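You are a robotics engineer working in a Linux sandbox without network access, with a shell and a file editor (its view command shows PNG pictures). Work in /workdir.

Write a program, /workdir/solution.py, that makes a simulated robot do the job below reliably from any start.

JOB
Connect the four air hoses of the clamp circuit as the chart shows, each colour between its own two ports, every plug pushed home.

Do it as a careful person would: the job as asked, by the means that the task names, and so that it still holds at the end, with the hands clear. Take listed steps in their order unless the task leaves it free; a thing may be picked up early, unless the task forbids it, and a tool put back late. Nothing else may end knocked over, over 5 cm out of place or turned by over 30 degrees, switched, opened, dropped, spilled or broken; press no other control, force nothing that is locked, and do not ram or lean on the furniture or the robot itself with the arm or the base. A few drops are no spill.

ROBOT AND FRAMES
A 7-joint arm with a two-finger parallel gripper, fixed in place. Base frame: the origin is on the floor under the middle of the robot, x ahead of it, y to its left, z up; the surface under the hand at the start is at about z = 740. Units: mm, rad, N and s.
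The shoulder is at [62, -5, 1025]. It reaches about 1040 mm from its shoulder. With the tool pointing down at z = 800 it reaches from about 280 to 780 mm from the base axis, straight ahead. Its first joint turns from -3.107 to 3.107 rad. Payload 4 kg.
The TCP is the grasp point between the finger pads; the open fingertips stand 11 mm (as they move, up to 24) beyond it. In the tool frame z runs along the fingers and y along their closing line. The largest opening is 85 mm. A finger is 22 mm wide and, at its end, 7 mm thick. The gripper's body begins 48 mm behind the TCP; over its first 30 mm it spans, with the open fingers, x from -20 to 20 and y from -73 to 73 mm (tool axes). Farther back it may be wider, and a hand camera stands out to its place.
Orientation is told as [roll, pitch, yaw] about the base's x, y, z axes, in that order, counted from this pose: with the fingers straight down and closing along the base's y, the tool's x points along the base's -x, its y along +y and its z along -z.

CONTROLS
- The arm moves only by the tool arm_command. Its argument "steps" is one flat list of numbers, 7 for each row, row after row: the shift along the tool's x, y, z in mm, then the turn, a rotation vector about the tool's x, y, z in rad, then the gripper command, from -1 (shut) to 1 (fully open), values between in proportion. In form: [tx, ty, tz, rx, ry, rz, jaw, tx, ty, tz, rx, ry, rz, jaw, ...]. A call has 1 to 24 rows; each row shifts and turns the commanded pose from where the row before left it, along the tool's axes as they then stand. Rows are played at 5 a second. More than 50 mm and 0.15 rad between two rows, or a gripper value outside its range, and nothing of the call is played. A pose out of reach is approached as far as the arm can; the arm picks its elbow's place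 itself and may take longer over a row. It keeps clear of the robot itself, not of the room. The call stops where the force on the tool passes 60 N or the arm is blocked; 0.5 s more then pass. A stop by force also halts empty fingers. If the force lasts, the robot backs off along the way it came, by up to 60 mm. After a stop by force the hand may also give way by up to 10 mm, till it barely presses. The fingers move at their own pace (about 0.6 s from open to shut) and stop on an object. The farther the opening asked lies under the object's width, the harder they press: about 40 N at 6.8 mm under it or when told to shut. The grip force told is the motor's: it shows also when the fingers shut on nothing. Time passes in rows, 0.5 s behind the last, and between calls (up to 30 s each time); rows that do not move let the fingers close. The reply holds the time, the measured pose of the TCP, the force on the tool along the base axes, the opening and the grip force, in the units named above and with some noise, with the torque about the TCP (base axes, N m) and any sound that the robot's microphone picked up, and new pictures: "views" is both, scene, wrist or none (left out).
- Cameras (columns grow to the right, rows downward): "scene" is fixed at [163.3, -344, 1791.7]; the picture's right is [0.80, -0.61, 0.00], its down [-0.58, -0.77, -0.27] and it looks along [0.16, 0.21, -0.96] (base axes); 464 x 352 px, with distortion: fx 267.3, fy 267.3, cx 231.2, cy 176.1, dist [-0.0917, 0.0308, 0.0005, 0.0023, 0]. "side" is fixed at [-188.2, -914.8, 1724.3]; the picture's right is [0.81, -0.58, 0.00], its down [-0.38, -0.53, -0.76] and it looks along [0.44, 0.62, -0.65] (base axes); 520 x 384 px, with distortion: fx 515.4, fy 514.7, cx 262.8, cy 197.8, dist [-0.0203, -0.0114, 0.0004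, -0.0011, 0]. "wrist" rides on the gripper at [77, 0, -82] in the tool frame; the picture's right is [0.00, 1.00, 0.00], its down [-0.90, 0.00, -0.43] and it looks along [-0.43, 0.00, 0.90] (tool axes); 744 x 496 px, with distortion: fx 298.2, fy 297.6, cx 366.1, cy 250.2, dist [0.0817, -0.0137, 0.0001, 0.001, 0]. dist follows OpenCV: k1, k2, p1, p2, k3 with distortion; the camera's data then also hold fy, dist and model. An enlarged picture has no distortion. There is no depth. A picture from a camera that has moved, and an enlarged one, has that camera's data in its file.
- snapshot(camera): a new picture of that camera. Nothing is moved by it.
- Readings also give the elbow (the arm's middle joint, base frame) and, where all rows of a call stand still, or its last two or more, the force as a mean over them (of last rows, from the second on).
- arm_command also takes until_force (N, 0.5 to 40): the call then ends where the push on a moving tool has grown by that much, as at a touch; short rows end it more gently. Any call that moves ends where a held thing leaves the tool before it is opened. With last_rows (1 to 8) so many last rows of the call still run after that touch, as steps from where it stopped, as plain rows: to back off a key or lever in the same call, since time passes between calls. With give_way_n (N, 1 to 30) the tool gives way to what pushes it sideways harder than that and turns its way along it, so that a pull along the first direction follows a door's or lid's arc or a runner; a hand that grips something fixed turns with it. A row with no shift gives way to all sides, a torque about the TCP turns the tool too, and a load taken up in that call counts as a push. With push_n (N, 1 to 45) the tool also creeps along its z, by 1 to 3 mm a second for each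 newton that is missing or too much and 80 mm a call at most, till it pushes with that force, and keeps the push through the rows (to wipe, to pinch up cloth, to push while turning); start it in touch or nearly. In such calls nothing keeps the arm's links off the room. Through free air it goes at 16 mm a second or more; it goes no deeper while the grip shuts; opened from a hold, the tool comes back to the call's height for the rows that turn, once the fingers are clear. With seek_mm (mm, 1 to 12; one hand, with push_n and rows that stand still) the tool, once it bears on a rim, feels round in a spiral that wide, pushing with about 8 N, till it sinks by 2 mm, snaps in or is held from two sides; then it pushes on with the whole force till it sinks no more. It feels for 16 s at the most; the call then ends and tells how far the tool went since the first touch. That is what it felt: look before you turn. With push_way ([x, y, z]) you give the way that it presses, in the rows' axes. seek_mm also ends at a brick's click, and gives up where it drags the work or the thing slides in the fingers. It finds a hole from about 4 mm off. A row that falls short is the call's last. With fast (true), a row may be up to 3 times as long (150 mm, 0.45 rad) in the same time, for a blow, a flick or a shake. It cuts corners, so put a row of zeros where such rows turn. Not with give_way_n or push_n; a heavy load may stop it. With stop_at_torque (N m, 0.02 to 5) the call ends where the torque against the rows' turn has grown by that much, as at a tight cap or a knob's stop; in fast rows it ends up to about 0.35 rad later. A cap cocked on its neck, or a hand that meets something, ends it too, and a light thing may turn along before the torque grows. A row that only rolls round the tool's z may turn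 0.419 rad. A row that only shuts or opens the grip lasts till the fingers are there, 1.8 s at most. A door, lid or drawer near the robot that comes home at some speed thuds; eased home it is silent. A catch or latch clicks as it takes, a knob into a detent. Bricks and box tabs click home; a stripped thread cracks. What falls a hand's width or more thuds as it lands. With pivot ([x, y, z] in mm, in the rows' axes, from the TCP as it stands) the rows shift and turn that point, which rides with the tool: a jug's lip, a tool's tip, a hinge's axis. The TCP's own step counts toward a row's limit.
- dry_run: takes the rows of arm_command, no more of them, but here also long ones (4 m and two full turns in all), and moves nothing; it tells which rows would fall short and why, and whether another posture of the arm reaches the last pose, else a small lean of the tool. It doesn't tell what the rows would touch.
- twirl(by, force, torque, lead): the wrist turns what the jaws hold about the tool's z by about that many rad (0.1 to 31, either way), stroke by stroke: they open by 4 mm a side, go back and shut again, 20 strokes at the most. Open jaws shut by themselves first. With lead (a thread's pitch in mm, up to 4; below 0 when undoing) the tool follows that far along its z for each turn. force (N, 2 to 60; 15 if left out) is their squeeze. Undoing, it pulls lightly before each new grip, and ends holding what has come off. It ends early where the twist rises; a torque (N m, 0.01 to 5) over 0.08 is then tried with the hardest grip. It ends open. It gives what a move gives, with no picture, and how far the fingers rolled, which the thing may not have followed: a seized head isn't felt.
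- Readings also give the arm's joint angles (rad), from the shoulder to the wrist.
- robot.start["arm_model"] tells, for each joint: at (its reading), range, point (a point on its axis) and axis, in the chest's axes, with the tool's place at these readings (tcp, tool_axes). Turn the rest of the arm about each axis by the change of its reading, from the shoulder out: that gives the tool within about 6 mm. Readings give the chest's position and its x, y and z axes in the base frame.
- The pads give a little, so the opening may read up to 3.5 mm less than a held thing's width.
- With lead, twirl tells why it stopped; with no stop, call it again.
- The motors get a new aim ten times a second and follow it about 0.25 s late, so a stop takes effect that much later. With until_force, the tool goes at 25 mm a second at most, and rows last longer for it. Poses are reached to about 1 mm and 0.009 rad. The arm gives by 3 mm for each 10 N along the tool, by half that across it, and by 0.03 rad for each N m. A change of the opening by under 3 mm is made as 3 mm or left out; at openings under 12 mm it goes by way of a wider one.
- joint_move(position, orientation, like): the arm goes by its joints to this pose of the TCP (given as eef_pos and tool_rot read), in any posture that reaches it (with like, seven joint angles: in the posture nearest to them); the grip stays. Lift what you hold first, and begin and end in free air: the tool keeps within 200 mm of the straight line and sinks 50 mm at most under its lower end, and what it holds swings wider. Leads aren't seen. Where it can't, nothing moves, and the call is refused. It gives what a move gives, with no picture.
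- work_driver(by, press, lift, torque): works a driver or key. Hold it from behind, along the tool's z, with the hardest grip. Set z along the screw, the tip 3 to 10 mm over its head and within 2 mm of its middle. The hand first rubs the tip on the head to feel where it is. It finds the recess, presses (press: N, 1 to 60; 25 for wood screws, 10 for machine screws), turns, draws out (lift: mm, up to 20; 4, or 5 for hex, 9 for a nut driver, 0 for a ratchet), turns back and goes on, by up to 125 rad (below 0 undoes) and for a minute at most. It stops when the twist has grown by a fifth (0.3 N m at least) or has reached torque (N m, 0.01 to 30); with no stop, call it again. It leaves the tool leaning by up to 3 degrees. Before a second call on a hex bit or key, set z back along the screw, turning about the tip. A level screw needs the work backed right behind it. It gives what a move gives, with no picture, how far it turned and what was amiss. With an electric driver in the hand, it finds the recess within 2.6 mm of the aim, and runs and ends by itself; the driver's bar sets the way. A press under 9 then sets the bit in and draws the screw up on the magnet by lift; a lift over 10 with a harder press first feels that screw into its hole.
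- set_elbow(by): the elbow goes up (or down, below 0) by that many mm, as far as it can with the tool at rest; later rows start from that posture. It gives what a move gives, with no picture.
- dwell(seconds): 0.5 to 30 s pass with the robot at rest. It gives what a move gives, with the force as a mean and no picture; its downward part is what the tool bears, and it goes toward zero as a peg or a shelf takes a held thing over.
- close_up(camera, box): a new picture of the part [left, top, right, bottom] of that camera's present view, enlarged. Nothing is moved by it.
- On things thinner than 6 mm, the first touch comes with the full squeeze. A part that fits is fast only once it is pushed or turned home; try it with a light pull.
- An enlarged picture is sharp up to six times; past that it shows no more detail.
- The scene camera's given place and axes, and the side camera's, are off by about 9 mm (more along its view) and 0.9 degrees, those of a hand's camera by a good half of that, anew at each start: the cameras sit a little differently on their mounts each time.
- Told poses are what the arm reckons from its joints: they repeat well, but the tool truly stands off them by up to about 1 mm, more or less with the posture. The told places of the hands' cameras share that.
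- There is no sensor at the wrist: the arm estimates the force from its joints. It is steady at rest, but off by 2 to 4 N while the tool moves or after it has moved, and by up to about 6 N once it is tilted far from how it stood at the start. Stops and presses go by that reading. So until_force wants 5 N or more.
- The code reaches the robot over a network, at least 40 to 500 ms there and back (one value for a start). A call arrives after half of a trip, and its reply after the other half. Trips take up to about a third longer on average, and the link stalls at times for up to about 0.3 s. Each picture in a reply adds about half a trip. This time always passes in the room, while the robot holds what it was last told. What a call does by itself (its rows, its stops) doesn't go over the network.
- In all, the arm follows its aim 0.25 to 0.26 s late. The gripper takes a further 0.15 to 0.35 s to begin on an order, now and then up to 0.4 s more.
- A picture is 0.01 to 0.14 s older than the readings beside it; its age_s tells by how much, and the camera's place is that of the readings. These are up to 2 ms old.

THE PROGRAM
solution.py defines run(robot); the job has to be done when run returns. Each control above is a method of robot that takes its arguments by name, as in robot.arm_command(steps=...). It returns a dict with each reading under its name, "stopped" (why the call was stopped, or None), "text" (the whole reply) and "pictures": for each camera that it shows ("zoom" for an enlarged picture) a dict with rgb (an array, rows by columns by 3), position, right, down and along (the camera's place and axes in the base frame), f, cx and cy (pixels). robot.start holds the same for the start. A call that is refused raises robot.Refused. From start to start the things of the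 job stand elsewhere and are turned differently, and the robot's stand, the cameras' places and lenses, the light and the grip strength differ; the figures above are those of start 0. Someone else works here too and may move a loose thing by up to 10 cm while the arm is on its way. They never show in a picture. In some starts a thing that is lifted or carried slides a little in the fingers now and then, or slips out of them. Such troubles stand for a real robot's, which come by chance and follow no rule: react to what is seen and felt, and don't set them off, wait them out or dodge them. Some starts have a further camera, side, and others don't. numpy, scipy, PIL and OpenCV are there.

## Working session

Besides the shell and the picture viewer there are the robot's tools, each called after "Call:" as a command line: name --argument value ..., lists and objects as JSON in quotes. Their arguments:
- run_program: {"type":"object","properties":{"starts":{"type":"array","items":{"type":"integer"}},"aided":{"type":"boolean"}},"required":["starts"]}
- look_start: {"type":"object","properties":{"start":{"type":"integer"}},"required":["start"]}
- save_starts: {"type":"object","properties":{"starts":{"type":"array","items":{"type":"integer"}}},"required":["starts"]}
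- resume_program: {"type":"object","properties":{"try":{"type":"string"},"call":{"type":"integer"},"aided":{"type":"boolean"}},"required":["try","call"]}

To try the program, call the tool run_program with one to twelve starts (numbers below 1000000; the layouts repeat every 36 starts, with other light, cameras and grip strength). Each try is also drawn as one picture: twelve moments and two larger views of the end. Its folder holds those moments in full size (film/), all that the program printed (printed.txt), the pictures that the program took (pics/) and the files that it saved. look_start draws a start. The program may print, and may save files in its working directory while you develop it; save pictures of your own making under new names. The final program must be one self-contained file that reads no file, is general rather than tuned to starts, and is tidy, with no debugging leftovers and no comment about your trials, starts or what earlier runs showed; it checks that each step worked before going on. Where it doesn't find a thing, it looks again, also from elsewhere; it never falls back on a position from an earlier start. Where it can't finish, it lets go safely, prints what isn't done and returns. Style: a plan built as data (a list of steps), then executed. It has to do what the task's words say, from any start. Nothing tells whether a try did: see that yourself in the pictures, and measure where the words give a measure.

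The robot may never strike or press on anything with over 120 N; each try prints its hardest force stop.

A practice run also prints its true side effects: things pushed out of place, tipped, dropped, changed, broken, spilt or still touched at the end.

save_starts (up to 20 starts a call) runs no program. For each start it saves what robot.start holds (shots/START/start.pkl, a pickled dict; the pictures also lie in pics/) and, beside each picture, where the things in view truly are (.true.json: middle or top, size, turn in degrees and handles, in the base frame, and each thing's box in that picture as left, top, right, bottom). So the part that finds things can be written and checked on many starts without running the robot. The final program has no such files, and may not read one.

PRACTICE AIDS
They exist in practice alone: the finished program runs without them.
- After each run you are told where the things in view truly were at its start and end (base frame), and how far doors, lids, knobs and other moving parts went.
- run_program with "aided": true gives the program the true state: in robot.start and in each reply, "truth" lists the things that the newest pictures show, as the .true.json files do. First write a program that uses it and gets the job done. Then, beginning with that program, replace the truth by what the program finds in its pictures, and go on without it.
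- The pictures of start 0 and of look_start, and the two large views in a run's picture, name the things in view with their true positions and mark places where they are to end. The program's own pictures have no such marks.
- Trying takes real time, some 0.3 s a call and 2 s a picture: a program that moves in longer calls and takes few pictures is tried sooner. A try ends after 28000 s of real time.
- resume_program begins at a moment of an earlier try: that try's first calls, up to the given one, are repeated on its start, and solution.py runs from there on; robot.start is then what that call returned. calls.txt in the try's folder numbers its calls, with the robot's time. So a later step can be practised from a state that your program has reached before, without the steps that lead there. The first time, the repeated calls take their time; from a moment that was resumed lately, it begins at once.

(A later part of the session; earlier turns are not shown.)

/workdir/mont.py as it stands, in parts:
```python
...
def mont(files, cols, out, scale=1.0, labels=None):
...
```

```bash
cd /workdir; cat src/b_board.py src/c_plugs.py
```

```text
# ------------------------------------------------------------------ finding the board
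def brass(view):
    """How brass-coloured each pixel is, from 0 to 1."""
    r, g, b = cv2.split(balanced(view.rgb))
    return ((np.minimum(r, 1.3 * g) - b) / (r + 20) / 0.45).clip(0, 1).astype(np.float32)


def ring_response(flat, grain):
    """Where a level map with this many mm a pixel shows a brass ring round a bore."""
    span = np.arange(-int(17 / grain), int(17 / grain) + 1) * grain
    x, y = np.meshgrid(span, span)
    radius = np.hypot(x, y)

    def mean(zone):
        return cv2.filter2D(flat, -1, (zone / zone.sum()).astype(np.float32))

    ring = (radius > 4.8) & (radius < 8.0)
    weakest = np.min([mean(ring & (side > 0)) for side in (x, -x, y, -y)], axis=0)
    return weakest - mean(radius < 3.2), mean((radius > 14) & (radius < 17))


def level_grid(middle, half, grain):
    span = np.arange(-half, half + grain / 2, grain)
    x, y = np.meshgrid(span, span)
    return np.stack([x, y, 0 * x], axis=-1) + middle


def ring_places(view, z):
    """Places at height z where the picture shows something like a port."""
    grid = level_grid(np.r_[view.eye[:2], z], 520, 1.0)
    bore, around = ring_response(sample(brass(view), view.pixels(grid)), 1.0)
    score = bore - 0.5 * around
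    peaks = (score == ndimage.maximum_filter(score, 15)) & (score > 0.12)
    return grid[peaks][np.argsort(-score[peaks])[:40], :2]


def match_board(places):
    """The board's pose that puts most ports on these places, and how many those are."""
    model = np.array([complex(*xy) for xy in PORTS.values()])
    seen = places[:, 0] + 1j * places[:, 1]
    best = (0, 0, None)
    for i, j in itertools.combinations(range(len(model)), 2):
        factors = (seen[None] - seen[:, None]) / (model[j] - model[i])
        for k, m in zip(*np.nonzero(np.abs(np.abs(factors) - 1) < 0.12)):
            off = np.abs((seen[k] + factors[k, m] * (model - model[i]))[:, None] - seen)
            hit = off.min(axis=1) < 6
            found = (hit.sum(), -off.min(axis=1)[hit].sum(), (model[hit], seen[off.argmin(axis=1)[hit]]))
            best = max(best, found, key=lambda f: f[:2])
    if best[0] < 2:
        return None, 0
    return board_pose(*best[2], BENCH_Z), best[0]


def board_pose(model, seen, z):
    """The level pose that takes model points to seen ones (both complex)."""
    angle = np.angle(np.sum((seen - seen.mean()) * np.conj(model - model.mean())))
    origin = seen.mean() - np.exp(1j * angle) * model.mean()
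    return pose(turn(angle * UP), [origin.real, origin.imag, z])


def bore_pixel(view, tint, port, within):
    """The pixel of the bore's middle within so many mm of this port, or None."""
    grain = 0.25
    grid = level_grid(port, within + 10, grain)
    pixels = view.pixels(grid)
    if not view.shows(view.pixels(level_grid(port, 8, 8))).all() or unit(view.eye - port)[2] < 0.3:
        return None
    flat = sample(tint, pixels)
    score = ring_response(flat, grain)[0] * (np.linalg.norm(grid - port, axis=-1) <= within)
    if score.max() < 0.3:
        return None
    middle = grid[np.unravel_index(score.argmax(), score.shape)]
    for _ in range(3):
        radius = np.linalg.norm(grid - middle, axis=-1)
        rim, bore = np.median(flat[(radius > 5) & (radius < 7.5)]), np.median(flat[radius < 2.5])
        weight = ((0.75 * rim + 0.25 * bore - flat) / (0.5 * (rim - bore) + 1e-6)).clip(0, 1) * (radius < 6)
        if not 25 < weight.sum() * grain ** 2 < 85:
            return None
        middle = np.tensordot(weight, grid, 2) / weight.sum()
    return view.pixels(middle)


def calibrate(views, board):
    """The hand camera's error, the board's pose and the ports' places from several views."""
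    names = list(PORTS)
    model = np.array([(*PORTS[name], PORT_HEIGHT) for name in names], float)
    tints = [brass(view) for view in views]

    def unpack(x):
        placed = board @ pose(turn(x[9] * UP), x[6:9])
        return pose(turn(x[3:6]), x[:3]), placed, carried(placed, model + x[10:].reshape(-1, 3))

    x = np.zeros(10 + model.size)
    for within in (20, 8, 3):
        fix, _, ports = unpack(x)
        sightings = []
        for view, tint in zip(views, tints):
            view.camera = view.told @ fix
            found = [(i, bore_pixel(view, tint, port, within)) for i, port in enumerate(ports)]
            found = [(i, pixel) for i, pixel in found if pixel is not None]
            if found:
                sightings.append((view, [i for i, _ in found], np.array([pixel for _, pixel in found])))
        if len(sightings) < 3:
            return None

        def misses(x):
            fix, _, ports = unpack(x)
            return np.concatenate([(view.pixels(ports[which], view.told @ fix) - pixels).ravel()
                                   for view, which, pixels in sightings]
                                  + [x[:3] / 25, x[3:6] / 0.04, x[10:] / 2])

        fit = least_squares(misses, x, loss="soft_l1", f_scale=0.4, x_scale="jac")
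        x = fit.x
    errors = np.abs(fit.fun[:-6 - model.size])
    if len(errors) < 44 or np.median(errors) > 0.5:
        return None
    fix, placed, ports = unpack(x)
    return fix, placed, dict(zip(names, ports))


# ------------------------------------------------------------------ finding plugs and hoses
class Plug:
    """The middle of a plug's sleeve and the axis towards its stem."""

    def __init__(self, middle, axis):
        self.middle, self.axis = np.array(middle, float), unit(axis)

    def at(self, along):
        return self.middle + np.multiply.outer(along, self.axis)

    def moved(self, T):
        return Plug(carried(T, self.middle), T[:3, :3] @ self.axis)

    def off(self, other):
        return (np.linalg.norm(self.middle - other.middle),
                np.arccos(np.clip(self.axis @ other.axis, -1, 1)))


def corners(box):
    return np.array(list(itertools.product(*box)), float)


def ramp(values, low, high):
    return ((values - low) / (high - low)).clip(0, 1)


class Tint:
    """One hose colour in one view: share (0 to 1) says where it is, strength marks its edges."""

    def __init__(self, view, colour, board):
        self.view = view
        rgb = balanced(view.rgb)
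        hue, saturation, value = cv2.split(cv2.cvtColor(cv2.GaussianBlur(rgb, (0, 0), 0.6), cv2.COLOR_RGB2HSV))
        off = (hue - HUES[colour] + 180) % 360 - 180
        if colour == "yellow":
            share = ramp(off, -8, -4) * ramp(off, 22, 14) * ramp(saturation, 0.35, 0.6)
            alike, strict = BRASS_PARTS, ramp(off + 25 * (saturation - 0.72), -3.5, -0.5)
        else:
            share = ramp(np.abs(off), 22, 12) * ramp(saturation, 0.25, 0.5)
            alike, strict = [SUPPLY] * (colour == "blue"), ramp(off + 25 * (saturation - 0.66), -3.5, -0.5)
        doubtful = np.zeros(hue.shape, np.uint8)
        for box in alike:
            points = carried(board, corners(box))
            if view.depth(points).max() > 10:
                cv2.fillConvexPoly(doubtful, cv2.convexHull(view.pixels(points).round().astype(np.int32)), 1)
        doubtful = cv2.dilate(doubtful, np.ones((5, 5), np.uint8)) > 0
        gate = np.where(doubtful, strict, 1) * ramp(value, 14, 30)
        self.share = (share * gate).astype(np.float32)
        pure = cv2.cvtColor(np.float32([[[HUES[colour], 1, 1]]]), cv2.COLOR_HSV2RGB)[0, 0]
        near = cv2.dilate(self.share, np.ones((5, 5), np.uint8))
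        self.strength = ((rgb @ unit(pure - pure.mean())).clip(0) * np.where(doubtful, strict, near)).astype(np.float32)

    def blobs(self, z):
        """The middles of patches that are as thick as a sleeve at about this height."""
        view = self.view
        solid = cv2.morphologyEx((self.share > 0.5).astype(np.uint8), cv2.MORPH_CLOSE, np.ones((2, 2), np.uint8))
        solid = np.roll(solid, (-1, -1), axis=(0, 1))
        thickness = cv2.distanceTransform(solid, cv2.DIST_L2, cv2.DIST_MASK_PRECISE)
        rows, columns = np.nonzero(thickness > 1.5)
        if not len(rows):
            return np.zeros((0, 2))
        depth = view.depth(view.at_height(np.c_[columns, rows], z))
        core = np.zeros(solid.shape, bool)
        core[rows, columns] = (depth > 0) & (thickness[rows, columns] * depth / view.f[0] > 4.2)
        labels, count = ndimage.label(ndimage.binary_dilation(core, iterations=2))
        return np.array(ndimage.center_of_mass(core, labels, range(1, count + 1))).reshape(-1, 2)[:, ::-1]


def outline(plug, eye):
    """Points on the sleeve's outline as seen from the eye, and points a little outside them."""
    to_eye = eye - plug.middle
    height = to_eye @ plug.axis
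    front = across(plug.axis, unit(to_eye))
    side = np.cross(plug.axis, front)
    edge = np.arccos(min(1.0, SLEEVE_RADIUS / max(to_eye @ front, 1e-6)))
    points, outwards = [], []
    for sign in (1, -1):
        spoke = np.cos(edge) * front + sign * np.sin(edge) * side
        points.append(plug.at(np.linspace(-11, 11, 12)) + SLEEVE_RADIUS * spoke)
        outwards.append(np.tile(spoke, (12, 1)))
        angles = np.linspace(-1.15, 1.15, 11)[:, None] + np.pi * (sign * height > SLEEVE_HALF)
        spokes = np.cos(angles) * front + np.sin(angles) * side
        rim = plug.at(sign * (SLEEVE_HALF - 0.15)) + (SLEEVE_RADIUS - 0.45) * spokes
        normal = unit(np.cross(np.cross(plug.axis, spokes), rim - eye))
        points.append(rim)
        outwards.append(normal * np.sign(np.sum(normal * (rim - plug.middle), axis=1))[:, None])
    return np.concatenate(points), np.concatenate(outwards)


def edges_near(plug, tint, reach):
    """The outline's points, their outward normals, the colour's edge beside each, and which have one."""
    view = tint.view
    points, outwards = outline(plug, view.eye)
    pixels = view.pixels(points)
    normals = unit(view.pixels(points + outwards) - pixels)
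    scale = view.f[0] / max(view.depth(plug.middle), 20.0)
    width = max(1.0, 0.2 * scale)
    steps = np.arange(-max(reach * scale, 2.0), max(reach * scale, 2.0) + 0.1, width / 4)
    line = pixels[:, None] + steps[:, None] * normals[:, None]
    inner, outer = (sample(tint.strength, line + s * width * normals[:, None]) for s in (-1, 1))
    inside, outside = (sample(tint.share, line + s * 2 * width * normals[:, None]) for s in (-1, 1))
    drop = (inner - outer).clip(0) * (inside > 0.5) * (outside < 0.6)
    weight = (drop - 0.7 * drop.max(axis=1, keepdims=True)).clip(0)
    weight *= np.abs(steps - steps[drop.argmax(axis=1)][:, None]) < 1.5 * width
    offset = weight @ steps / weight.sum(axis=1).clip(1e-6)
    found = (drop.max(axis=1) > 3) & view.shows(pixels)
    return points, normals, pixels + offset[:, None] * normals, found, np.abs(offset) / scale


def fit_sleeve(plug, tints, reaches=(4, 2.5, 1.5, 1), prior=None):
    """The plug moved onto the colour's edges, and the share of its outline that lies on them.

    prior(plug) gives further residuals, for what is known beside the pictures."""
    for reach in reaches:
        seen = [(tint.view, *edges_near(plug, tint, reach)[:4]) for tint in tints]
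        if sum(found.sum() for *_, found in seen) < 10:
            return plug, 0.0
        first = across(plug.axis)
        tilts = np.stack([first, np.cross(plug.axis, first)])

        def change(x, plug=plug, tilts=tilts):
            R = turn(x[3:] @ tilts / 13)
            return pose(R, plug.middle + x[:3] - R @ plug.middle)

        def misses(x, plug=plug, seen=seen):
            T = change(x)
            parts = [np.sum((view.pixels(carried(T, points[found])) - edge[found]) * normals[found], axis=1)
                     * view.depth(plug.middle) / view.f[0] for view, points, normals, edge, found in seen]
            return np.concatenate(parts + [x * 0.02] + ([prior(plug.moved(T))] if prior else []))

        plug = plug.moved(change(least_squares(misses, np.zeros(5), loss="cauchy", f_scale=0.15 * reach,
                                               diff_step=1e-4, max_nfev=12).x))
    shares = []
    for tint in tints:
        *_, found, off = edges_near(plug, tint, 1.5)
        shares.append(np.mean(found & (off < 0.8)))
    return plug, np.mean(sorted(shares)[-2:])


def best_axis(middle, tints):
    """The direction in which a sleeve about this middle best matches the coloured patches."""
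    k = np.arange(300) + 0.5
    z = k / len(k)
    axes = np.c_[np.sqrt(1 - z * z) * np.cos(2.4 * k), np.sqrt(1 - z * z) * np.sin(2.4 * k), z]
    score = np.zeros(len(axes))
    for tint in tints:
        sight = unit(middle - tint.view.eye)
        plane = np.stack([across(sight), np.cross(sight, across(sight))])
        offsets = level_grid(np.zeros(3), 16, 1.0).reshape(-1, 3)[:, :2] @ plane
        cosine = np.abs(axes @ sight)[:, None]
        side = unit(np.cross(axes, sight))
        room = SLEEVE_RADIUS ** 2 - (side @ offsets.T) ** 2
        length = SLEEVE_HALF * np.sqrt(1 - cosine ** 2) + cosine * np.sqrt(room.clip(0))
        inside = (room > 0) & (np.abs(np.cross(side, sight) @ offsets.T) < length)
        score += inside @ (sample(tint.share, tint.view.pixels(middle + offsets)) - 0.5)
    return axes[score.argmax()]


def hose_behind(plug, tints):
    """How much more hose shows behind the plug than before it, from -1 to 1."""
    along = np.linspace(26, 36, 6)
    votes = []
    for tint in tints:
        side = unit(np.cross(plug.axis, tint.view.eye - plug.middle))
        spread = np.multiply.outer(np.outer(1 + 0.25 * (along - 26), np.linspace(-1, 1, 7)), side)
        ends = [tint.view.pixels(plug.at(sign * along)[:, None] + spread) for sign in (-1, 1)]
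        behind, before = (sample(tint.share, end).max(axis=1).mean() for end in ends)
        votes.append(behind - before)
    return np.mean(votes)


def crossing(eyes, rays):
    """The point nearest to these rays and how far it is from them."""
    squares = np.eye(3) - rays[:, :, None] * rays[:, None, :]
    point = np.linalg.solve(squares.sum(axis=0) + 1e-9 * np.eye(3), np.einsum("nij,nj->i", squares, eyes))
    return point, np.linalg.norm(np.einsum("nij,nj->ni", squares, point - eyes), axis=1).max()


def find_plugs(tints, board):
    """The plugs of one colour that at least two views agree on, best first."""
    bench = board[2, 3]
    rays = [tint.view.rays(blobs) if len(blobs := tint.blobs(bench + 10)) else [] for tint in tints]
    guesses = []
    for i, j in itertools.combinations(range(len(tints)), 2):
        for a, b in itertools.product(rays[i], rays[j]):
            point, miss = crossing(np.array([tints[i].view.eye, tints[j].view.eye]), np.array([a, b]))
            x, y, z = carried(inverse(board), point)
            on_chart = x > CHART_FOOT[0] and CHART_SPAN[0] < y < CHART_SPAN[1]
            if miss < 4 and a @ b < 0.985 and -2 < z < 150 and not on_chart:
                guesses.append((miss, point))
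    plugs, tried = [], []
    for _, point in sorted(guesses, key=lambda guess: guess[0])[:24]:
        if any(np.linalg.norm(point - other) < 4 for other in tried):
            continue
        tried.append(point)
        plug, quality = fit_sleeve(Plug(point, best_axis(point, tints)), tints)
        behind = hose_behind(plug, tints)
        if quality > 0.5 and plug.middle[2] > bench + 4:
            plug = Plug(plug.middle, plug.axis * (1 if behind >= 0 else -1))
            plug.quality, plug.sureness = quality, abs(behind)
            plugs.append(plug)
    kept = []
    for plug in sorted(plugs, key=lambda plug: -plug.quality):
        if all(plug.off(other)[0] > 13 for other in kept):
            kept.append(plug)
    return kept


def hose_points(tints, board):
    """Points that show the colour in every view that has them in sight (three at least)."""
    bench, clouds = board[2, 3], []
    for tint in tints[:2]:
        mask = (tint.share > 0.5).astype(np.uint8)
        thickness = cv2.distanceTransform(mask, cv2.DIST_L2, 3)
        rows, columns = np.nonzero((thickness >= cv2.dilate(thickness, np.ones((3, 3))) - 0.3) & (mask > 0))
        if not len(rows):
            continue
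        pixels = np.c_[columns, rows][::max(1, len(rows) // 1200)]
        low, high = (tint.view.at_height(pixels, bench + z) for z in (1, 150))
        points = low[:, None] + np.linspace(0, 1, 100)[:, None] * (high - low)[:, None]
        votes = np.min([sample(t.share, t.view.pixels(points)) for t in tints], axis=0)
        votes = ndimage.uniform_filter1d(votes, 3, axis=1, mode="nearest") * np.linspace(1, 0.8, 100)
        best = points[np.arange(len(points)), votes.argmax(axis=1)]
        clouds.append(best[votes.max(axis=1) > 0.35])
    cloud = np.concatenate(clouds + [np.zeros((0, 3))])
    return cloud[np.unique(np.round(cloud / 4), axis=0, return_index=True)[1]]
```

```bash
cd /workdir; cat src/d_room.py src/e_arm.py src/f_plan.py src/x_survey.py
```

```text
# ------------------------------------------------------------------ room for the hand
PAD_HALF = 11.0
GRIP_OPENING, HOLD_OPENING, RELEASE_OPENING, WIDE_OPENING = 30.0, 15.0, 26.0, 85.0


def fingertip(opening):
    """How far the fingertips stand beyond the TCP."""
    return 24.2 - 57.15 + np.sqrt(57.15 ** 2 - (opening / 2 - 5) ** 2)


def hand_boxes(opening):
    """The hand as boxes in the tool frame; the first four are the fingers."""
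    half, tip = opening / 2, fingertip(opening)
    paired = [((-PAD_HALF, PAD_HALF), (half, half + 7.5), (tip - 36, tip)),
              ((-7, 7), (half + 7.5, half + 14), (tip - 36, tip - 6)),
              ((-15, 15), (half + 1, half + 35), (-30, tip - 36)),
              ((-19, 19), (9, 50 + 0.6 * half), (-48, -30))]
    boxes = [(x, tuple(sorted(sign * np.array(y))), z) for x, y, z in paired for sign in (1, -1)]
    return boxes + [((-20, 20), (-63 - 0.24 * half, 63 + 0.24 * half), (-78, -48)),
                    ((-20, 20), (-46, 46), (-97, -78)),
                    ((-38, 38), (-18, 18), (-270, -97)), ((-29, 29), (-29, 29), (-270, -97)),
                    ((-18, 18), (-38, 38), (-270, -97)),
                    ((-54, -30), (-18, 18), (-122, -80)),
                    ((37, 70), (-6, 6), (-128, -103)), ((63, 101), (-18, 18), (-122, -82)),
                    ((35, 79), (-46, 46), (-168, -136))]


def skin(boxes, spacing):
    """Points all over the boxes' faces."""
    points = []
    for box in boxes:
        lines = [np.linspace(low, high, int(np.ceil((high - low) / spacing)) + 1) for low, high in box]
        grid = np.array(list(itertools.product(*lines)))
        points.append(grid[((grid == grid.min(axis=0)) | (grid == grid.max(axis=0))).any(axis=1)])
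    return np.concatenate(points)


@functools.cache
def hand_skin(opening):
    boxes = hand_boxes(opening)
    return skin(boxes[:4], 6), skin(boxes[4:], 15)


def box_distance(points, box):
    low, high = np.array(box, float).T
    out = np.maximum(low - points, points - high)
    return np.linalg.norm(out.clip(0), axis=-1) + out.max(axis=-1).clip(None, 0)


def rod_distance(points, a, b):
    share = ((points - a) @ (b - a) / np.sum((b - a) ** 2)).clip(0, 1)
    return np.linalg.norm(points - a - share[..., None] * (b - a), axis=-1)


class Room:
    """What the hand has to keep clear of."""

    REACH = 40.0                          # distances are told up to this

    def __init__(self, board, ports, column):
        self.board, self.ports, self.column = board, ports, column
        self.bench = board[2, 3]
        self.seated = {}                  # port name -> colour
        self.loose = []                   # plugs lying about, other than the one wanted
        self.hoses = np.zeros((0, 3))     # points on the other hoses

    def home(self, port):
        """A plug as it stands when it is home in this port."""
        return Plug(self.ports[port] + SLEEVE_HALF * UP, -UP)

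    def distance(self, points, bench=True):
        """From each point to the nearest solid thing."""
        local = carried(inverse(self.board), points)
        nearest = np.minimum(self.REACH, local[..., 2]) if bench else np.full(local.shape[:-1], self.REACH)
        slope = np.subtract(CHART_TOP, CHART_FOOT)
        along, out = unit(slope), unit([-slope[1], slope[0]])
        side = local[..., ::2] - CHART_FOOT
        on_chart = np.stack([side @ along, local[..., 1], side @ out], axis=-1)
        nearest = np.minimum(nearest, box_distance(on_chart, ((0, np.hypot(*slope)), CHART_SPAN, (-60, 0))))
        nearest = np.minimum(nearest, np.linalg.norm(points[..., :2] - self.column[:2], axis=-1) - 75)
        low = local[..., 2] < 100 + self.REACH
        found, inside, outside = nearest[low], local[low], points[low]
        for box in BLOCKS:
            found = np.minimum(found, box_distance(inside, box))
        for plug in self.loose + [self.home(port) for port in self.seated]:
            found = np.minimum(found, rod_distance(outside, plug.at(-17), plug.at(19)) - SLEEVE_RADIUS)
        nearest[low] = found
        return nearest

    def clearance(self, poses, opening):
        """For each tool pose, how far the fingers (bench aside) and the rest are from solid things."""
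        fingers, rest = (np.einsum("nij,kj->nki", poses[:, :3, :3], points) + poses[:, None, :3, 3]
                         for points in hand_skin(opening))
        under = fingers[..., 2].min(axis=1) < self.bench - 0.5
        return np.where(under, -1, self.distance(fingers, False).min(axis=1)), self.distance(rest).min(axis=1)

    def brushing(self, poses, opening):
        """For each tool pose, how many points of the other hoses the fingers and the rest meet."""
        local = np.einsum("nji,nkj->nki", poses[:, :3, :3], self.hoses - poses[:, None, :3, 3])
        boxes = hand_boxes(opening)
        grasp = ((-PAD_HALF, PAD_HALF), (-opening / 2 - 8, opening / 2 + 8), (-12, fingertip(opening)))
        rest = np.min([box_distance(local, box) for box in boxes[4:]], axis=0)
        return (box_distance(local, grasp) < 3).sum(axis=1), (rest < 2).sum(axis=1)

    def arm_clearance(self, places):
        """How far forearm and wrist are from solid things, from the joints' places."""
        shares = np.linspace(0, 1, 5)[:, None]
        points = np.concatenate([places[:, None, a] + shares * (places[:, None, b] - places[:, None, a])
                                 for a, b in ((3, 5), (5, 6))], axis=1)
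        around = 52 * np.concatenate([np.eye(3), -np.eye(3), unit(corners([(-1, 1)] * 3))])
        keep_off_column = np.linalg.norm(points[..., :2] - self.column[:2], axis=-1) > 130
        distances = self.distance(points[:, :, None] + around).min(axis=2)
        return np.where(keep_off_column, distances, self.REACH).min(axis=1)


# ------------------------------------------------------------------ moving and looking
SWIVELS = np.array([0.0, 0.45, -0.45, 0.9, -0.9])
SIGHT = unit([-0.2, 0.0, 1.0])            # tool frame: the middle of what the camera sees past the fingers


class Arm:
    """The robot's controls in terms of poses."""

    def __init__(self, robot):
        self.robot, self.reading = robot, robot.start
        self.joints = Kinematics(robot.start)
        self.opening = WIDE_OPENING
        self.fix = np.eye(4)
        first = View(robot.start["pictures"]["wrist"])
        self.mount, self.picture_size = inverse(self.tool) @ first.told, first.size
        self.lens = robot.start["pictures"]["wrist"]

    @property
    def tool(self):
        return tool_pose(self.reading)

    @property
    def q(self):
        return np.array(self.reading["joint angles"], float)

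    @property
    def force(self):
        return np.array(self.reading.get("mean force", self.reading["contact_force"]), float)

    def play(self, rows, **options):
        jaw = float(np.clip(2 * self.opening / WIDE_OPENING - 1, -1, 1))
        self.reading = self.robot.arm_command(steps=[float(x) for row in rows for x in (*row, jaw)], **options)
        return self.reading

    def grip(self, opening):
        self.opening = opening
        self.play(np.zeros((1, 6)))

    def rows_to(self, poses):
        before = np.concatenate([self.tool[None], poses[:-1]])
        back = before[:, :3, :3].transpose(0, 2, 1)
        return np.hstack([np.einsum("nij,nj->ni", back, poses[:, :3, 3] - before[:, :3, 3]),
                          turn_of(back @ poses[:, :3, :3])])

    def move(self, *way, stride=30.0, touch=None):
        """Through these poses by rows. Tells whether the tool got there; touch (N) ends it early."""
        steps = cut_up([self.tool, *way], stride, min(0.12, stride / 150))
        options = {"until_force": touch} if touch else {}
        for part in np.array_split(steps, -(-len(steps) // 23)):
            if gap(self.tool, part[0])[0] > 49 or gap(self.tool, part[0])[1] > 0.149:
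                part = cut_up([self.tool, part[0]], 30, 0.1).tolist()[:-1] + list(part)
            self.play([*self.rows_to(np.array(part))[:23], np.zeros(6)], **options)
            far, turned = gap(self.tool, part[-1])
            if self.reading["stopped"] or far > 6 or turned > 0.06:
                return False
        return True

    def settle(self, goal):
        """Takes up what the last move fell short by."""
        for _ in range(2):
            far, turned = gap(self.tool, goal)
            if far < 0.35 and turned < 0.008 or not self.move(goal):
                return

    def swing(self, q):
        """To this posture by the joints; by rows along the same way if that is refused."""
        goal = self.joints.forward(q[None])[0][0]
        try:
            self.reading = self.robot.joint_move(
                position=goal[:3, 3].tolist(), like=q.tolist(),
                orientation=Rotation.from_matrix(goal[:3, :3] @ TOOL_DOWN).as_euler("xyz").tolist())
        except self.robot.Refused:
            return self.move(*self.joints.forward(np.linspace(self.q, q, 12)[1:])[0])
        return not self.reading["stopped"] and gap(self.tool, goal)[0] < 10

    def look(self):
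        return View(self.robot.snapshot(camera="wrist")["pictures"]["wrist"], self.fix)

    def look_closely(self, point, radius):
        """An enlarged picture of what lies within this radius of the point."""
        view = View(self.lens)
        view.camera = self.tool @ self.mount @ self.fix
        half = np.array([1.2, 1.0]) * max(42.0, radius * view.f[0] / view.depth(point))
        half = np.minimum(half, self.picture_size / 2)
        middle = view.pixels(point).clip(half, self.picture_size - half)
        box = [int(x) for x in (*(middle - half), *(middle + half))]
        return View(self.robot.close_up(camera="wrist", box=box)["pictures"]["zoom"], self.fix)

    def tool_in(self, view):
        """The tool's pose when this picture was taken."""
        return view.told @ inverse(self.mount)

    def sight_pose(self, target, direction, distance, roll):
        """The tool pose that looks at the target along this direction; roll is where the picture's top lies."""
        direction = unit(direction)
        top = across(direction, heading(roll))
        axes = (np.stack([top, np.cross(direction, top), direction], axis=1)
                @ np.stack([np.cross([0, 1, 0], SIGHT), [0, 1, 0], SIGHT]))
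        return pose(axes, target - distance * direction - axes @ self.mount[:3, 3])


# ------------------------------------------------------------------ planning
HOVER, HIGH = 32.0, 130.0                 # heights over a grasp: the last look, and where swings end
STEM_CLEARANCE = 7.0                      # the stem's end over the port for the last look


def hand_axes(axis, lean, side):
    """Tool axes that hold a plug's axis at this lean from the fingers, with the camera to this side."""
    side = across(axis, side)
    x, z = np.sin(lean) * axis + np.cos(lean) * side, np.cos(lean) * axis - np.sin(lean) * side
    return np.stack([x, np.cross(z, x), z], axis=1)


def held_plug(lean, bite):
    """A plug in the tool frame whose axis passes this far inside the pads' leading corner."""
    axis, inward = np.array([np.sin(lean), 0, np.cos(lean)]), np.array([np.cos(lean), 0, -np.sin(lean)])
    on_axis = np.array([-PAD_HALF, 0, fingertip(HOLD_OPENING)]) + bite * inward
    first = -bite / np.tan(lean)
    last = min(bite * np.tan(lean), (2 * PAD_HALF - bite * np.cos(lean)) / np.sin(lean))
    return Plug(on_axis + ((first + last) / 2 + (2 if lean < 1.2 else 0)) * axis, axis)


def pose_holding(held, plug, side):
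    """The tool pose that puts the held plug here, with the camera to this side of it."""
    inward = across(held.axis, np.array([held.axis[2], 0, -held.axis[0]]))
    side = across(plug.axis, side)
    axes = (np.stack([plug.axis, side, np.cross(plug.axis, side)], axis=1)
            @ np.stack([held.axis, inward, np.cross(held.axis, inward)]))
    return pose(axes, plug.middle - axes @ held.middle)


class Grasp:
    """A way to take a plug: held is the plug in the tool frame, side where the camera is."""

    def __init__(self, plug, lean, bite, side):
        self.lean, self.side, self.held = lean, side, held_plug(lean, bite)
        self.bite, self.cost, self.q = bite, 0.0, None
        self.tool = pose_holding(self.held, plug, side)


def raised(poses, height):
    poses = np.array(poses)
    poses[..., 2, 3] += height
    return poses


def find_grasps(room, joints, plug, leans):
    """The grasps of this plug that are in reach and free, one for each posture, cheapest first."""
    top = across(plug.axis)
    rolls = np.radians(np.arange(-180, 180, 15))
    sides = np.cos(rolls)[:, None] * top + np.sin(rolls)[:, None] * np.cross(plug.axis, top)
    grasps = [Grasp(plug, lean, bite, side) for lean in leans for side in sides for bite in (7.0, 10.0)]
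    grasps = [g for g in grasps if g.tool[2, 2] < -0.45]
    tools = np.array([g.tool for g in grasps]).reshape(-1, 4, 4)
    for height, opening in ((0, HOLD_OPENING), (0, GRIP_OPENING), (12, GRIP_OPENING), (HOVER, GRIP_OPENING),
                            (65, GRIP_OPENING)):
        if not grasps:
            return []
        fingers, rest = room.clearance(raised(tools, height), opening)
        pinched, brushed = room.brushing(raised(tools, height), opening)
        for g, *values in zip(grasps, fingers, rest, pinched, brushed):
            g.cost += (0.15 * max(0, 5 - values[0]) + 0.06 * max(0, 12 - values[1])
                       + 0.5 * min(values[2], 6) + 0.03 * min(values[3], 20))
        free = (fingers > 1) & (rest > 4)
        grasps, tools = [g for g, ok in zip(grasps, free) if ok], tools[free]
    found = []
    for swivel in SWIVELS if grasps else []:
        low, margin = joints.solve(tools, swivel)
        trail, on_the_way = joints.follow(low, raised(np.repeat(tools[:, None], 4, axis=1), np.linspace(HOVER, HIGH, 4)))
        margin = np.minimum(margin, on_the_way)
        free = (margin > 0.08) & (room.arm_clearance(joints.forward(low)[1]) > 8)
        for i in np.nonzero(free)[0]:
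            g = copy.copy(grasps[i])
            g.q, g.q_high = low[i], trail[i, -1]
            g.cost += 0.3 * abs(swivel) + 3 * max(0, 0.3 - margin[i]) + 0.1 * (10 - g.bite)
            found.append(g)
    return sorted(found, key=lambda g: g.cost)


def seat_costs(room, held, port, azimuths):
    """What it costs to push the held plug home with the hand on these sides (inf: no room)."""
    tools = np.array([pose_holding(held, room.home(port), heading(a)) for a in azimuths])
    cost = np.zeros(len(tools))
    for height, back, opening in ((-2, 0, HOLD_OPENING), (0, 0, RELEASE_OPENING), (0, 25, RELEASE_OPENING),
                                  (25, 0, HOLD_OPENING)):
        poses = raised(tools, height)
        poses[:, :3, 3] -= back * poses[:, :3, 2]
        fingers, rest = room.clearance(poses, opening)
        pinched, brushed = room.brushing(poses, opening)
        cost += 0.06 * (12 - rest).clip(0) + 0.15 * pinched.clip(0, 6) + 0.03 * brushed.clip(0, 20)
        cost[(fingers < -4) | (rest < 5)] = np.inf
    return cost


def azimuth_of(tool, held):
    """To which side of the plug the hand is once the plug is stood upright the shortest way."""
    stand = Rotation.align_vectors([-UP], [tool[:3, :3] @ held.axis])[0].as_matrix()
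    back = -stand @ tool[:3, 2]
    return np.arctan2(back[1], back[0])


def carry_way(tool, held, stations, swing, count=5):
    """Tool poses that take the held plug through the stations.

    A station is a place for the plug, how far it is upright by then and how far it is swung."""
    plug = held.moved(tool)
    stand = Rotation.align_vectors([-UP], [plug.axis])[0].as_rotvec()
    table = np.array([[*plug.middle, 0, 0]] + [[*place, upright, swung] for place, upright, swung in stations])
    table = np.concatenate([np.linspace(a, b, count + 1)[1:] for a, b in zip(table, table[1:])])
    way = np.tile(np.eye(4), (len(table), 1, 1))
    way[:, :3, :3] = turn(table[:, 4:] * swing * UP) @ turn(table[:, 3:4] * stand) @ tool[:3, :3]
    way[:, :3, 3] = table[:, :3] - way[:, :3, :3] @ held.middle
    return way


def first_workable(room, joints, options):
    """Of (cost, posture, way, ...) the cheapest that the arm can follow without touching anything."""
    options = sorted(options, key=lambda option: option[0])
    for start in range(0, min(len(options), 600), 60):
        batch = options[start:start + 60]
        ways = np.array([option[2]() for option in batch])
        trails, margins = joints.follow(np.array([option[1] for option in batch]), ways)
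        for i in np.argsort([option[0] + 3 * max(0, 0.3 - m) for option, m in zip(batch, margins)]):
            if margins[i] < 0.08:
                continue
            fingers, rest = room.clearance(ways[i, 1:], HOLD_OPENING)
            if fingers.min() > 1 and rest.min() > 5 and room.arm_clearance(joints.forward(trails[i])[1]).min() > 8:
                return (ways[i], *batch[i][3:])
    return None


import pickle
SIGHT=unit([-0.27,0,0.96]); EYE=np.array([77.,0,-84])
def sight_poses(target,direction,distance,rolls):
    d=unit(direction); out=[]
    B=np.stack([np.cross([0,1,0],SIGHT),[0,1,0],SIGHT],1)
    for r in rolls:
        x=across(d,heading(r)); R=np.stack([x,np.cross(d,x),d],1)@B.T
        out.append(pose(R,target-d*distance-R@EYE))
    return np.array(out)
def run(robot):
    K=Kinematics(robot.start); views=[]; raw=[]
    def look(target,direction,distance,roll):
        T=sight_poses(np.array(target,float),direction,distance,[roll]*5); q,m=K.solve(T,np.array([0,.4,-.4,.8,-.8]))
        i=np.argmax(np.minimum(m,0.4)-0.01*np.abs(q[:,2]))
        if m[i]<0.03: print('unreachable',target,direction); return
        try: r=robot.joint_move(position=T[i,:3,3].tolist(),orientation=Rotation.from_matrix(T[i,:3,:3]@TOOL_DOWN).as_euler('xyz').tolist(),like=q[i].tolist())
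        except robot.Refused as e: print('refused',e); return
        pic=robot.snapshot(camera='wrist')['pictures']['wrist']; raw.append(pic); return View(pic)
    b0=np.arctan2(robot.start['eef_pos'][1],robot.start['eef_pos'][0])
    for db in (0,-.6,.6):
        b=b0*0.5-0.2+db
        v=look(heading(b)*460+[0,0,740],-UP,400,b)
        board,n=match_board(ring_places(v,798)); print('n',n)
        if n>=5: break
    yaw=np.arctan2(board[1,0],board[0,0]); mid=carried(board,[40,-40,58]); Rb=board[:3,:3]
    for d,dist,roll,off in [((0,0,-1),230,0,0),((0,.5,-1),230,1.5,0),((0,-.5,-1),230,-1.5,0),((.5,0,-1),230,0,0),((-.3,0,-1),230,0,0)]:
        v=look(mid,Rb@d,dist,yaw+roll)
        if v: views.append(v)
    res=calibrate(views,board)
    if res is None: print('no calib')
    else:
        fix,board,ports=res
        print('fix',fix[:3,3].round(1),turn_of(fix[:3,:3]).round(4),'board',board[:3,3].round(1),np.degrees(np.arctan2(board[1,0],board[0,0])).round(1))
    for side in (290,-390):
        for d in ((0.15,0.35,-1),(0.15,-0.35,-1)):
            look(carried(board,[40,side,0]),Rb@d,280,yaw)
    look(carried(board,[170,-50,0]),Rb@(0.4,0,-1),420,yaw)
    pickle.dump(dict(raw=raw,res=res,truth=robot.start.get('truth')),open('survey.pkl','wb'))
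```

```bash
cd /workdir; cat mont.py; cat t5.py; ls runs/010_start6 runs/010_start6/pics; ls runs/009_start0 ; cat runs/009_start0/printed.txt | head -60; python3 -c "
import pickle
s=pickle.load(open('shots/0/start.pkl','rb'))
print(s.keys()); print(s['text'][:1500]); print(s.get('truth'))"
```

```text
import cv2, numpy as np, sys
def mont(files, cols, out, scale=1.0, labels=None):
    ims=[]
    for i,f in enumerate(files):
        im=cv2.imread(f) if isinstance(f,str) else f.copy()
        if scale!=1: im=cv2.resize(im,None,fx=scale,fy=scale,interpolation=cv2.INTER_AREA if scale<1 else cv2.INTER_CUBIC)
        if labels: cv2.putText(im,str(labels[i]),(4,18),0,0.6,(0,255,255),2)
        ims.append(im)
    h=max(i.shape[0] for i in ims); w=max(i.shape[1] for i in ims)
    rows=(len(ims)+cols-1)//cols
    M=np.zeros((rows*h,cols*w,3),np.uint8)
    for k,im in enumerate(ims):
        r,c=divmod(k,cols); M[r*h:r*h+im.shape[0],c*w:c*w+im.shape[1]]=im
    cv2.imwrite(out,M)
import pickle,time,numpy as np
from core import *
np.set_printoptions(precision=1,suppress=True,linewidth=170)
for s in (1,4,6,12,14,16,18,19):
    d=pickle.load(open(f'runs/010_start{s}/survey.pkl','rb')); fix,board,ports=d['res']
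    t=d['truth']; t=t['things'] if isinstance(t,dict) else t
    views=[View(p,fix) for p in d['raw'][1:]]
    for col in HUES:
        side=1 if col in('red','green') else -1
        vs=[v for v in views if abs(carried(inverse(board),v.at_height([[366,200]],740)[0])[1]-(290 if side>0 else -390))<60]
        if len(vs)<2: continue
        t0=time.time(); pl=find_plugs([Tint(v,col,board) for v in vs],board)
        tr=[x for x in t if x['name']==col+' hose plug']; o=''
        for p in pl:
            x=min(tr,key=lambda x:np.linalg.norm(p.middle-x['centre']))
            o+=f"{p.at(1.5)-x['centre']} {(np.degrees(np.arctan2(p.axis[1],p.axis[0]))-x['yaw']+90)%180-90:.0f} {np.degrees(np.arcsin(p.axis[2])):.0f} q{p.quality:.2f} s{p.sureness:.1f} {'' if (board[:3,1]@p.axis)*side<0 else 'FLIP'}| "
        print(s,col[0],o,f'{time.time()-t0:.1f}s')
runs/010_start6:
calls.txt
film
film.png
pics
printed.txt
solution.py
survey.pkl

runs/010_start6/pics:
000_scene.json
000_scene.png
000_side.json
000_side.png
000_wrist.json
000_wrist.png
003_wrist.json
003_wrist.png
005_wrist.json
005_wrist.png
008_wrist.json
008_wrist.png
011_wrist.json
011_wrist.png
014_wrist.json
014_wrist.png
017_wrist.json
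017_wrist.png
019_wrist.json
019_wrist.png
022_wrist.json
022_wrist.png
025_wrist.json
025_wrist.png
calls.txt
film
film.png
log.pkl
pics
printed.txt
solution.py
jm p [433.2, -380.6, 914.5] F [-0.7, 0.8, -0.7] w 85.1 0.0 q [-1.24, 1.0, -0.05, 1.11, -0.74, 1.64, 2.3] None []
grip p [433.0, -380.1, 762.9] F [0.8, 1.4, 2.5] w 14.8 39.1 q [-1.23, 1.25, -0.04, 1.1, -0.73, 1.47, 2.47] None []
    {'centre': [409.0, -463.0, 784.0], 'corners': [[426.0, -389.0, 848.0], [362.0, -475.0, 794.0], [391.0, -505.0, 753.0], [495.0, -442.0, 747.0]], 'top_z': 848.0}
    {'centre': [441.0, -370.0, 848.0], 'yaw': 58.0, 'tilt': 90, 'foot_top_z': [841.0, 856.0]}
    {'centre': [513.0, -426.0, 747.0], 'yaw': 133.0, 'tilt': 90, 'foot_top_z': [737.0, 758.0]}
    {'centre': [410.0, -438.0, 859.0], 'corners': [[426.0, -389.0, 969.0], [375.0, -444.0, 891.0], [376.0, -454.0, 849.0], [493.0, -434.0, 759.0]], 'top_z': 969.0}
    {'centre': [441.0, -369.0, 969.0], 'yaw': -39.0, 'tilt': 90, 'foot_top_z': [961.0, 976.0]}
    {'centre': [514.0, -426.0, 751.0], 'yaw': 111.0, 'tilt': 70, 'foot_top_z': [735.0, 766.0]}
turn p [390.7, -386.8, 991.2] F [-0.9, 1.3, -1.3] w 14.8 39.9 q [-0.24, 0.57, 0.44, 1.49, 0.41, 1.17, 1.37] None []
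    {'centre': [389.0, -452.0, 918.0], 'corners': [[381.0, -399.0, 1003.0], [370.0, -466.0, 962.0], [375.0, -475.0, 915.0], [438.0, -446.0, 783.0]], 'top_z': 1024.0}
    {'centre': [382.0, -400.0, 978.0], 'yaw': -127.0, 'tilt': 1, 'foot_top_z': [953.0, 1003.0]}
    {'centre': [449.0, -441.0, 762.0], 'yaw': 133.0, 'tilt': 30, 'foot_top_z': [736.0, 788.0]}
    {'centre': [387.0, -452.0, 918.0], 'corners': [[381.0, -399.0, 1003.0], [368.0, -466.0, 962.0], [372.0, -476.0, 915.0], [435.0, -447.0, 784.0]], 'top_z': 1024.0}
    {'centre': [382.0, -400.0, 978.0], 'yaw': -127.0, 'tilt': 1, 'foot_top_z': [954.0, 1003.0]}
    {'centre': [446.0, -442.0, 762.0], 'yaw': 132.0, 'tilt': 30, 'foot_top_z': [736.0, 788.0]}
0 p [397.5, -400.5, 990.8] F [1.1, 0.4, 0.4] w 14.8 39.8 q [-0.49, 0.96, 0.54, 0.74, 0.04, 1.91, 0.92] None []
    {'centre': [352.0, -427.0, 913.0], 'corners': [[382.0, -400.0, 1003.0], [322.0, -431.0, 923.0], [323.0, -432.0, 908.0], [400.0, -440.0, 781.0]], 'top_z': 1023.0}
    {'centre': [382.0, -401.0, 978.0], 'yaw': -179.0, 'tilt': 1, 'foot_top_z': [953.0, 1003.0]}
    {'centre': [414.0, -440.0, 761.0], 'yaw': 89.0, 'tilt': 36, 'foot_top_z': [737.0, 785.0]}
-60 p [394.1, -402.1, 990.7] F [1.6, 1.6, -2.5] w 14.8 40.0 q [-0.59, 1.02, 0.48, 0.6, -0.0, 2.05, 0.76] None []
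    {'centre': [349.0, -420.0, 911.0], 'corners': [[322.0, -416.0, 953.0], [318.0, -421.0, 915.0], [398.0, -438.0, 780.0], [379.0, -399.0, 1002.0]], 'top_z': 1023.0}
    {'centre': [379.0, -399.0, 978.0], 'yaw': 169.0, 'tilt': 1, 'foot_top_z': [953.0, 1002.0]}
    {'centre': [413.0, -439.0, 761.0], 'yaw': 89.0, 'tilt': 38, 'foot_top_z': [736.0, 785.0]}
880
    {'centre': [347.0, -419.0, 909.0], 'corners': [[320.0, -413.0, 950.0], [316.0, -418.0, 912.0], [397.0, -437.0, 779.0], [379.0, -398.0, 999.0]], 'top_z': 1019.0}
    {'centre': [379.0, -399.0, 974.0], 'yaw': 167.0, 'tilt': 1, 'foot_top_z': [949.0, 999.0]}
    {'centre': [413.0, -438.0, 760.0], 'yaw': 89.0, 'tilt': 40, 'foot_top_z': [736.0, 784.0]}
850
    {'centre': [343.0, -417.0, 903.0], 'corners': [[315.0, -411.0, 940.0], [310.0, -416.0, 902.0], [394.0, -437.0, 777.0], [379.0, -399.0, 990.0]], 'top_z': 1011.0}
    {'centre': [379.0, -399.0, 966.0], 'yaw': 164.0, 'tilt': 2, 'foot_top_z': [941.0, 991.0]}
    {'centre': [411.0, -438.0, 759.0], 'yaw': 89.0, 'tilt': 44, 'foot_top_z': [736.0, 782.0]}
830
    {'centre': [336.0, -414.0, 890.0], 'corners': [[299.0, -408.0, 899.0], [299.0, -411.0, 884.0], [389.0, -436.0, 771.0], [379.0, -400.0, 971.0]], 'top_z': 992.0}
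    {'centre': [380.0, -401.0, 946.0], 'yaw': 158.0, 'tilt': 3, 'foot_top_z': [921.0, 971.0]}
    {'centre': [408.0, -438.0, 756.0], 'yaw': 88.0, 'tilt': 54, 'foot_top_z': [735.0, 777.0]}
812
    {'centre': [323.0, -384.0, 798.0], 'corners': [[279.0, -353.0, 806.0], [274.0, -369.0, 776.0], [378.0, -428.0, 748.0], [381.0, -400.0, 834.0]], 'top_z': 857.0}
    {'centre': [380.0, -400.0, 810.0], 'yaw': 121.0, 'tilt': 1, 'foot_top_z': [785.0, 834.0]}
    {'centre': [402.0, -434.0, 748.0], 'yaw': 76.0, 'tilt': 90, 'foot_top_z': [739.0, 757.0]}
812
    {'centre': [331.0, -452.0, 805.0], 'corners': [[381.0, -399.0, 835.0], [282.0, -479.0, 810.0], [286.0, -484.0, 786.0], [391.0, -448.0, 747.0]], 'top_z': 858.0}
    {'centre': [382.0, -399.0, 811.0], 'yaw': -149.0, 'tilt': 1, 'foot_top_z': [786.0, 835.0]}
    {'centre': [413.0, -437.0, 747.0], 'yaw': 115.0, 'tilt': 90, 'foot_top_z': [740.0, 755.0]}
dict_keys(['stopped', 'text', 'time_s', 'eef_pos', 'tool_rot', 'contact_force', 'moment', 'grip_width', 'gripper_force', 'joint angles', 'elbow', 'chest position', 'chest axes', 'pictures', 'arm_model'])
time_s: 0.0
eef_pos: [469.9, 250.1, 1050.1]
tool_rot: [0.0, 0.0, 0.0]
contact_force: [0.0, 0.0, 0.0]
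moment: [0.0, 0.0, 0.0]
grip_width: 85.1
gripper_force: 0.0
joint angles: [0.311, 0.445, -0.377, 1.304, 0.161, 1.422, 2.463]
elbow: [232.1, 49.0, 1405.1]
chest position: [0.0, 0.2, 1025.0]
chest axes: [[1.0, 0.0, 0.0], [0.0, 1.0, 0.0], [0.0, 0.0, 1.0]]
None
```

View /workdir/start0/pics/000_side.png

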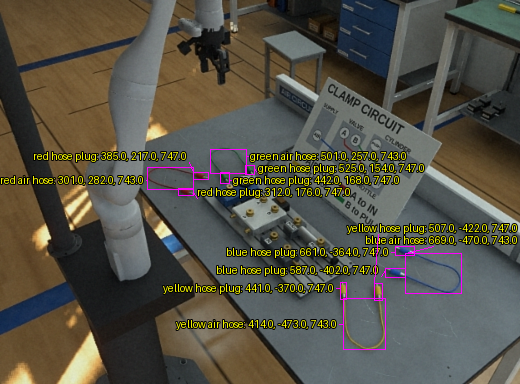

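```bash
cd /workdir; python3 -c "
from mont import mont
mont(['runs/010_start6/pics/%03d_wrist.png'%i for i in (3,5,17,25)],2,'v/a.png',1.0)"; cat runs/009_start0/solution.py | tail -60; cat runs/010_start6/calls.txt | cut -c1-220 | head -12
```

```text
            P[i]=R@s.pt[i]+t; A[i]=R@s.ax[i]
            R=R@(np.eye(3)+np.sin(d)*s.K[i]+(1-np.cos(d))*s.K2[i]); t=P[i]-R@s.pt[i]
        return R@s.tcp+t,R@s.R,P,A
    def ik(s,p,R,q,n=60):
        q=np.array(q,float)
        for it in range(n):
            x,Q,P,A=s.fk(q)
            e=np.r_[(p-x)/300,Rot.from_matrix(R@Q.T).as_rotvec()]
            J=np.vstack([np.cross(A,x-P).T/300,A.T])
            Ji=J.T@np.linalg.inv(J@J.T+1e-4*np.eye(6))
            g=np.zeros(7); g[2]=-0.5*q[2]
            dq=Ji@e+(np.eye(7)-Ji@J)@g
            m=np.abs(dq).max(); q+=dq*min(1,0.4/max(m,1e-9))
            if m<2e-3: break
        q=(q+np.pi)%(2*np.pi)-np.pi
        return q,np.linalg.norm(e)
def grasp_frame(axis,alpha,up=(0,0,1)):
    """tool axes such that the plug's axis (to its tip) is cos a * z + sin a * x; x towards up"""
    a=unit(axis); n=unit(np.array(up,float)-a*np.dot(up,a))
    z=np.cos(alpha)*a-np.sin(alpha)*n; x=np.sin(alpha)*a+np.cos(alpha)*n
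    return np.stack([x,np.cross(z,x),z],1)
np.set_printoptions(precision=1,suppress=True,linewidth=170)
PORT0=dict(AIR=[400.,69.7,798.3],P=[388.1,-50.3,798.2],A=[452.,-24.3,798.2],B=[452.1,-76.3,798.2],IN=[388.2,-160.2,798.4],OUT=[388.3,-215.2,798.3],PUSH=[472.1,-150.2,798.4],PULL=[472.1,-245.,798.7])
def hv(deg): return np.array([np.cos(np.radians(deg)),np.sin(np.radians(deg)),0])
def show(a,tag,col=None):
    r=a.last
    print(tag,'p',r['eef_pos'],'F',r['contact_force'],'w',r['grip_width'],r['gripper_force'],'q',np.round(r['joint angles'],2).tolist(),r['stopped'],[l for l in r['text'].split('\n') if 'sound' in l or 'heard' in l])
def tr(a,col,cam='scene'):
    a.snap(cam)
    t=a.log[-1]['truth']; t=t['things'] if isinstance(t,dict) else t
    for x in t:
        if x['name'].startswith(col): print('   ',{k:v for k,v in x.items() if k not in('box','size','name')})
    return [x for x in t if x['name']==col+' hose plug']
def jm(a,K,p,R):
    q,e=K.ik(np.array(p,float),R,[0,.5,0,1.4,0,1.3,0])
    a.last=a.r.joint_move(position=[float(x) for x in p],orientation=[float(x) for x in rpy_of(R)],like=[float(x) for x in q]); show(a,'jm')
def look(a,P=None,r=70,cam='side'):
    u=project(a.r.start['pictures'][cam],a.p if P is None else P)[0]
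    return a.zoom([u[0]-r*1.3,u[1]-r,u[0]+r*1.3,u[1]+r],cam)
def run(robot):
    a=Arm(robot); K=Kin(robot.start)
    al=np.radians(35); ax=hv(53); c=np.array([441,-370,747.5])
    R=grasp_frame(ax,al)
    g=np.array([-7.4,0,18.8]); p=c-2*ax-R@g
    jm(a,K,p+[0,0,150],R); a.grip(36)
    a.go(p+[0,0,30],R)
    a.go(p-[0,0,1.5],R); a.grip(0); show(a,'grip')
    a.go(p+[0,0,100],R); tr(a,'yellow'); look(a)
    a.go(p+[0,0,220],R); tr(a,'yellow'); look(a,a.p-[0,0,60])
    R2=grasp_frame([0,0,-1],al,hv(53))
    c2=np.array([380,-400,980.])
    a.go(c2-R2@g,R2); show(a,'turn');  tr(a,'yellow'); look(a); robot.dwell(seconds=3); tr(a,'yellow'); 
    for az in (0,-60):
        R2=grasp_frame([0,0,-1],al,hv(az))
        a.go(c2-R2@g,R2); robot.dwell(seconds=2); show(a,az);  tr(a,'yellow'); look(a)
    for z in (880,850,830,812):
        c2[2]=z; a.go(c2-R2@g,R2); print(z); tr(a,'yellow'); look(a)
    R2=grasp_frame([0,0,-1],al,hv(30))
    a.go(c2-R2@g,R2); print(z); tr(a,'yellow'); look(a)
    a.save()
1 8.0 s joint_move
2 8.1 s snapshot
3 11.4 s joint_move
4 11.6 s snapshot
5 19.4 s joint_move
6 19.6 s snapshot
7 34.8 s joint_move
8 35.0 s snapshot
9 43.4 s joint_move
10 43.5 s snapshot
11 53.8 s joint_move
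12 53.9 s snapshot
```

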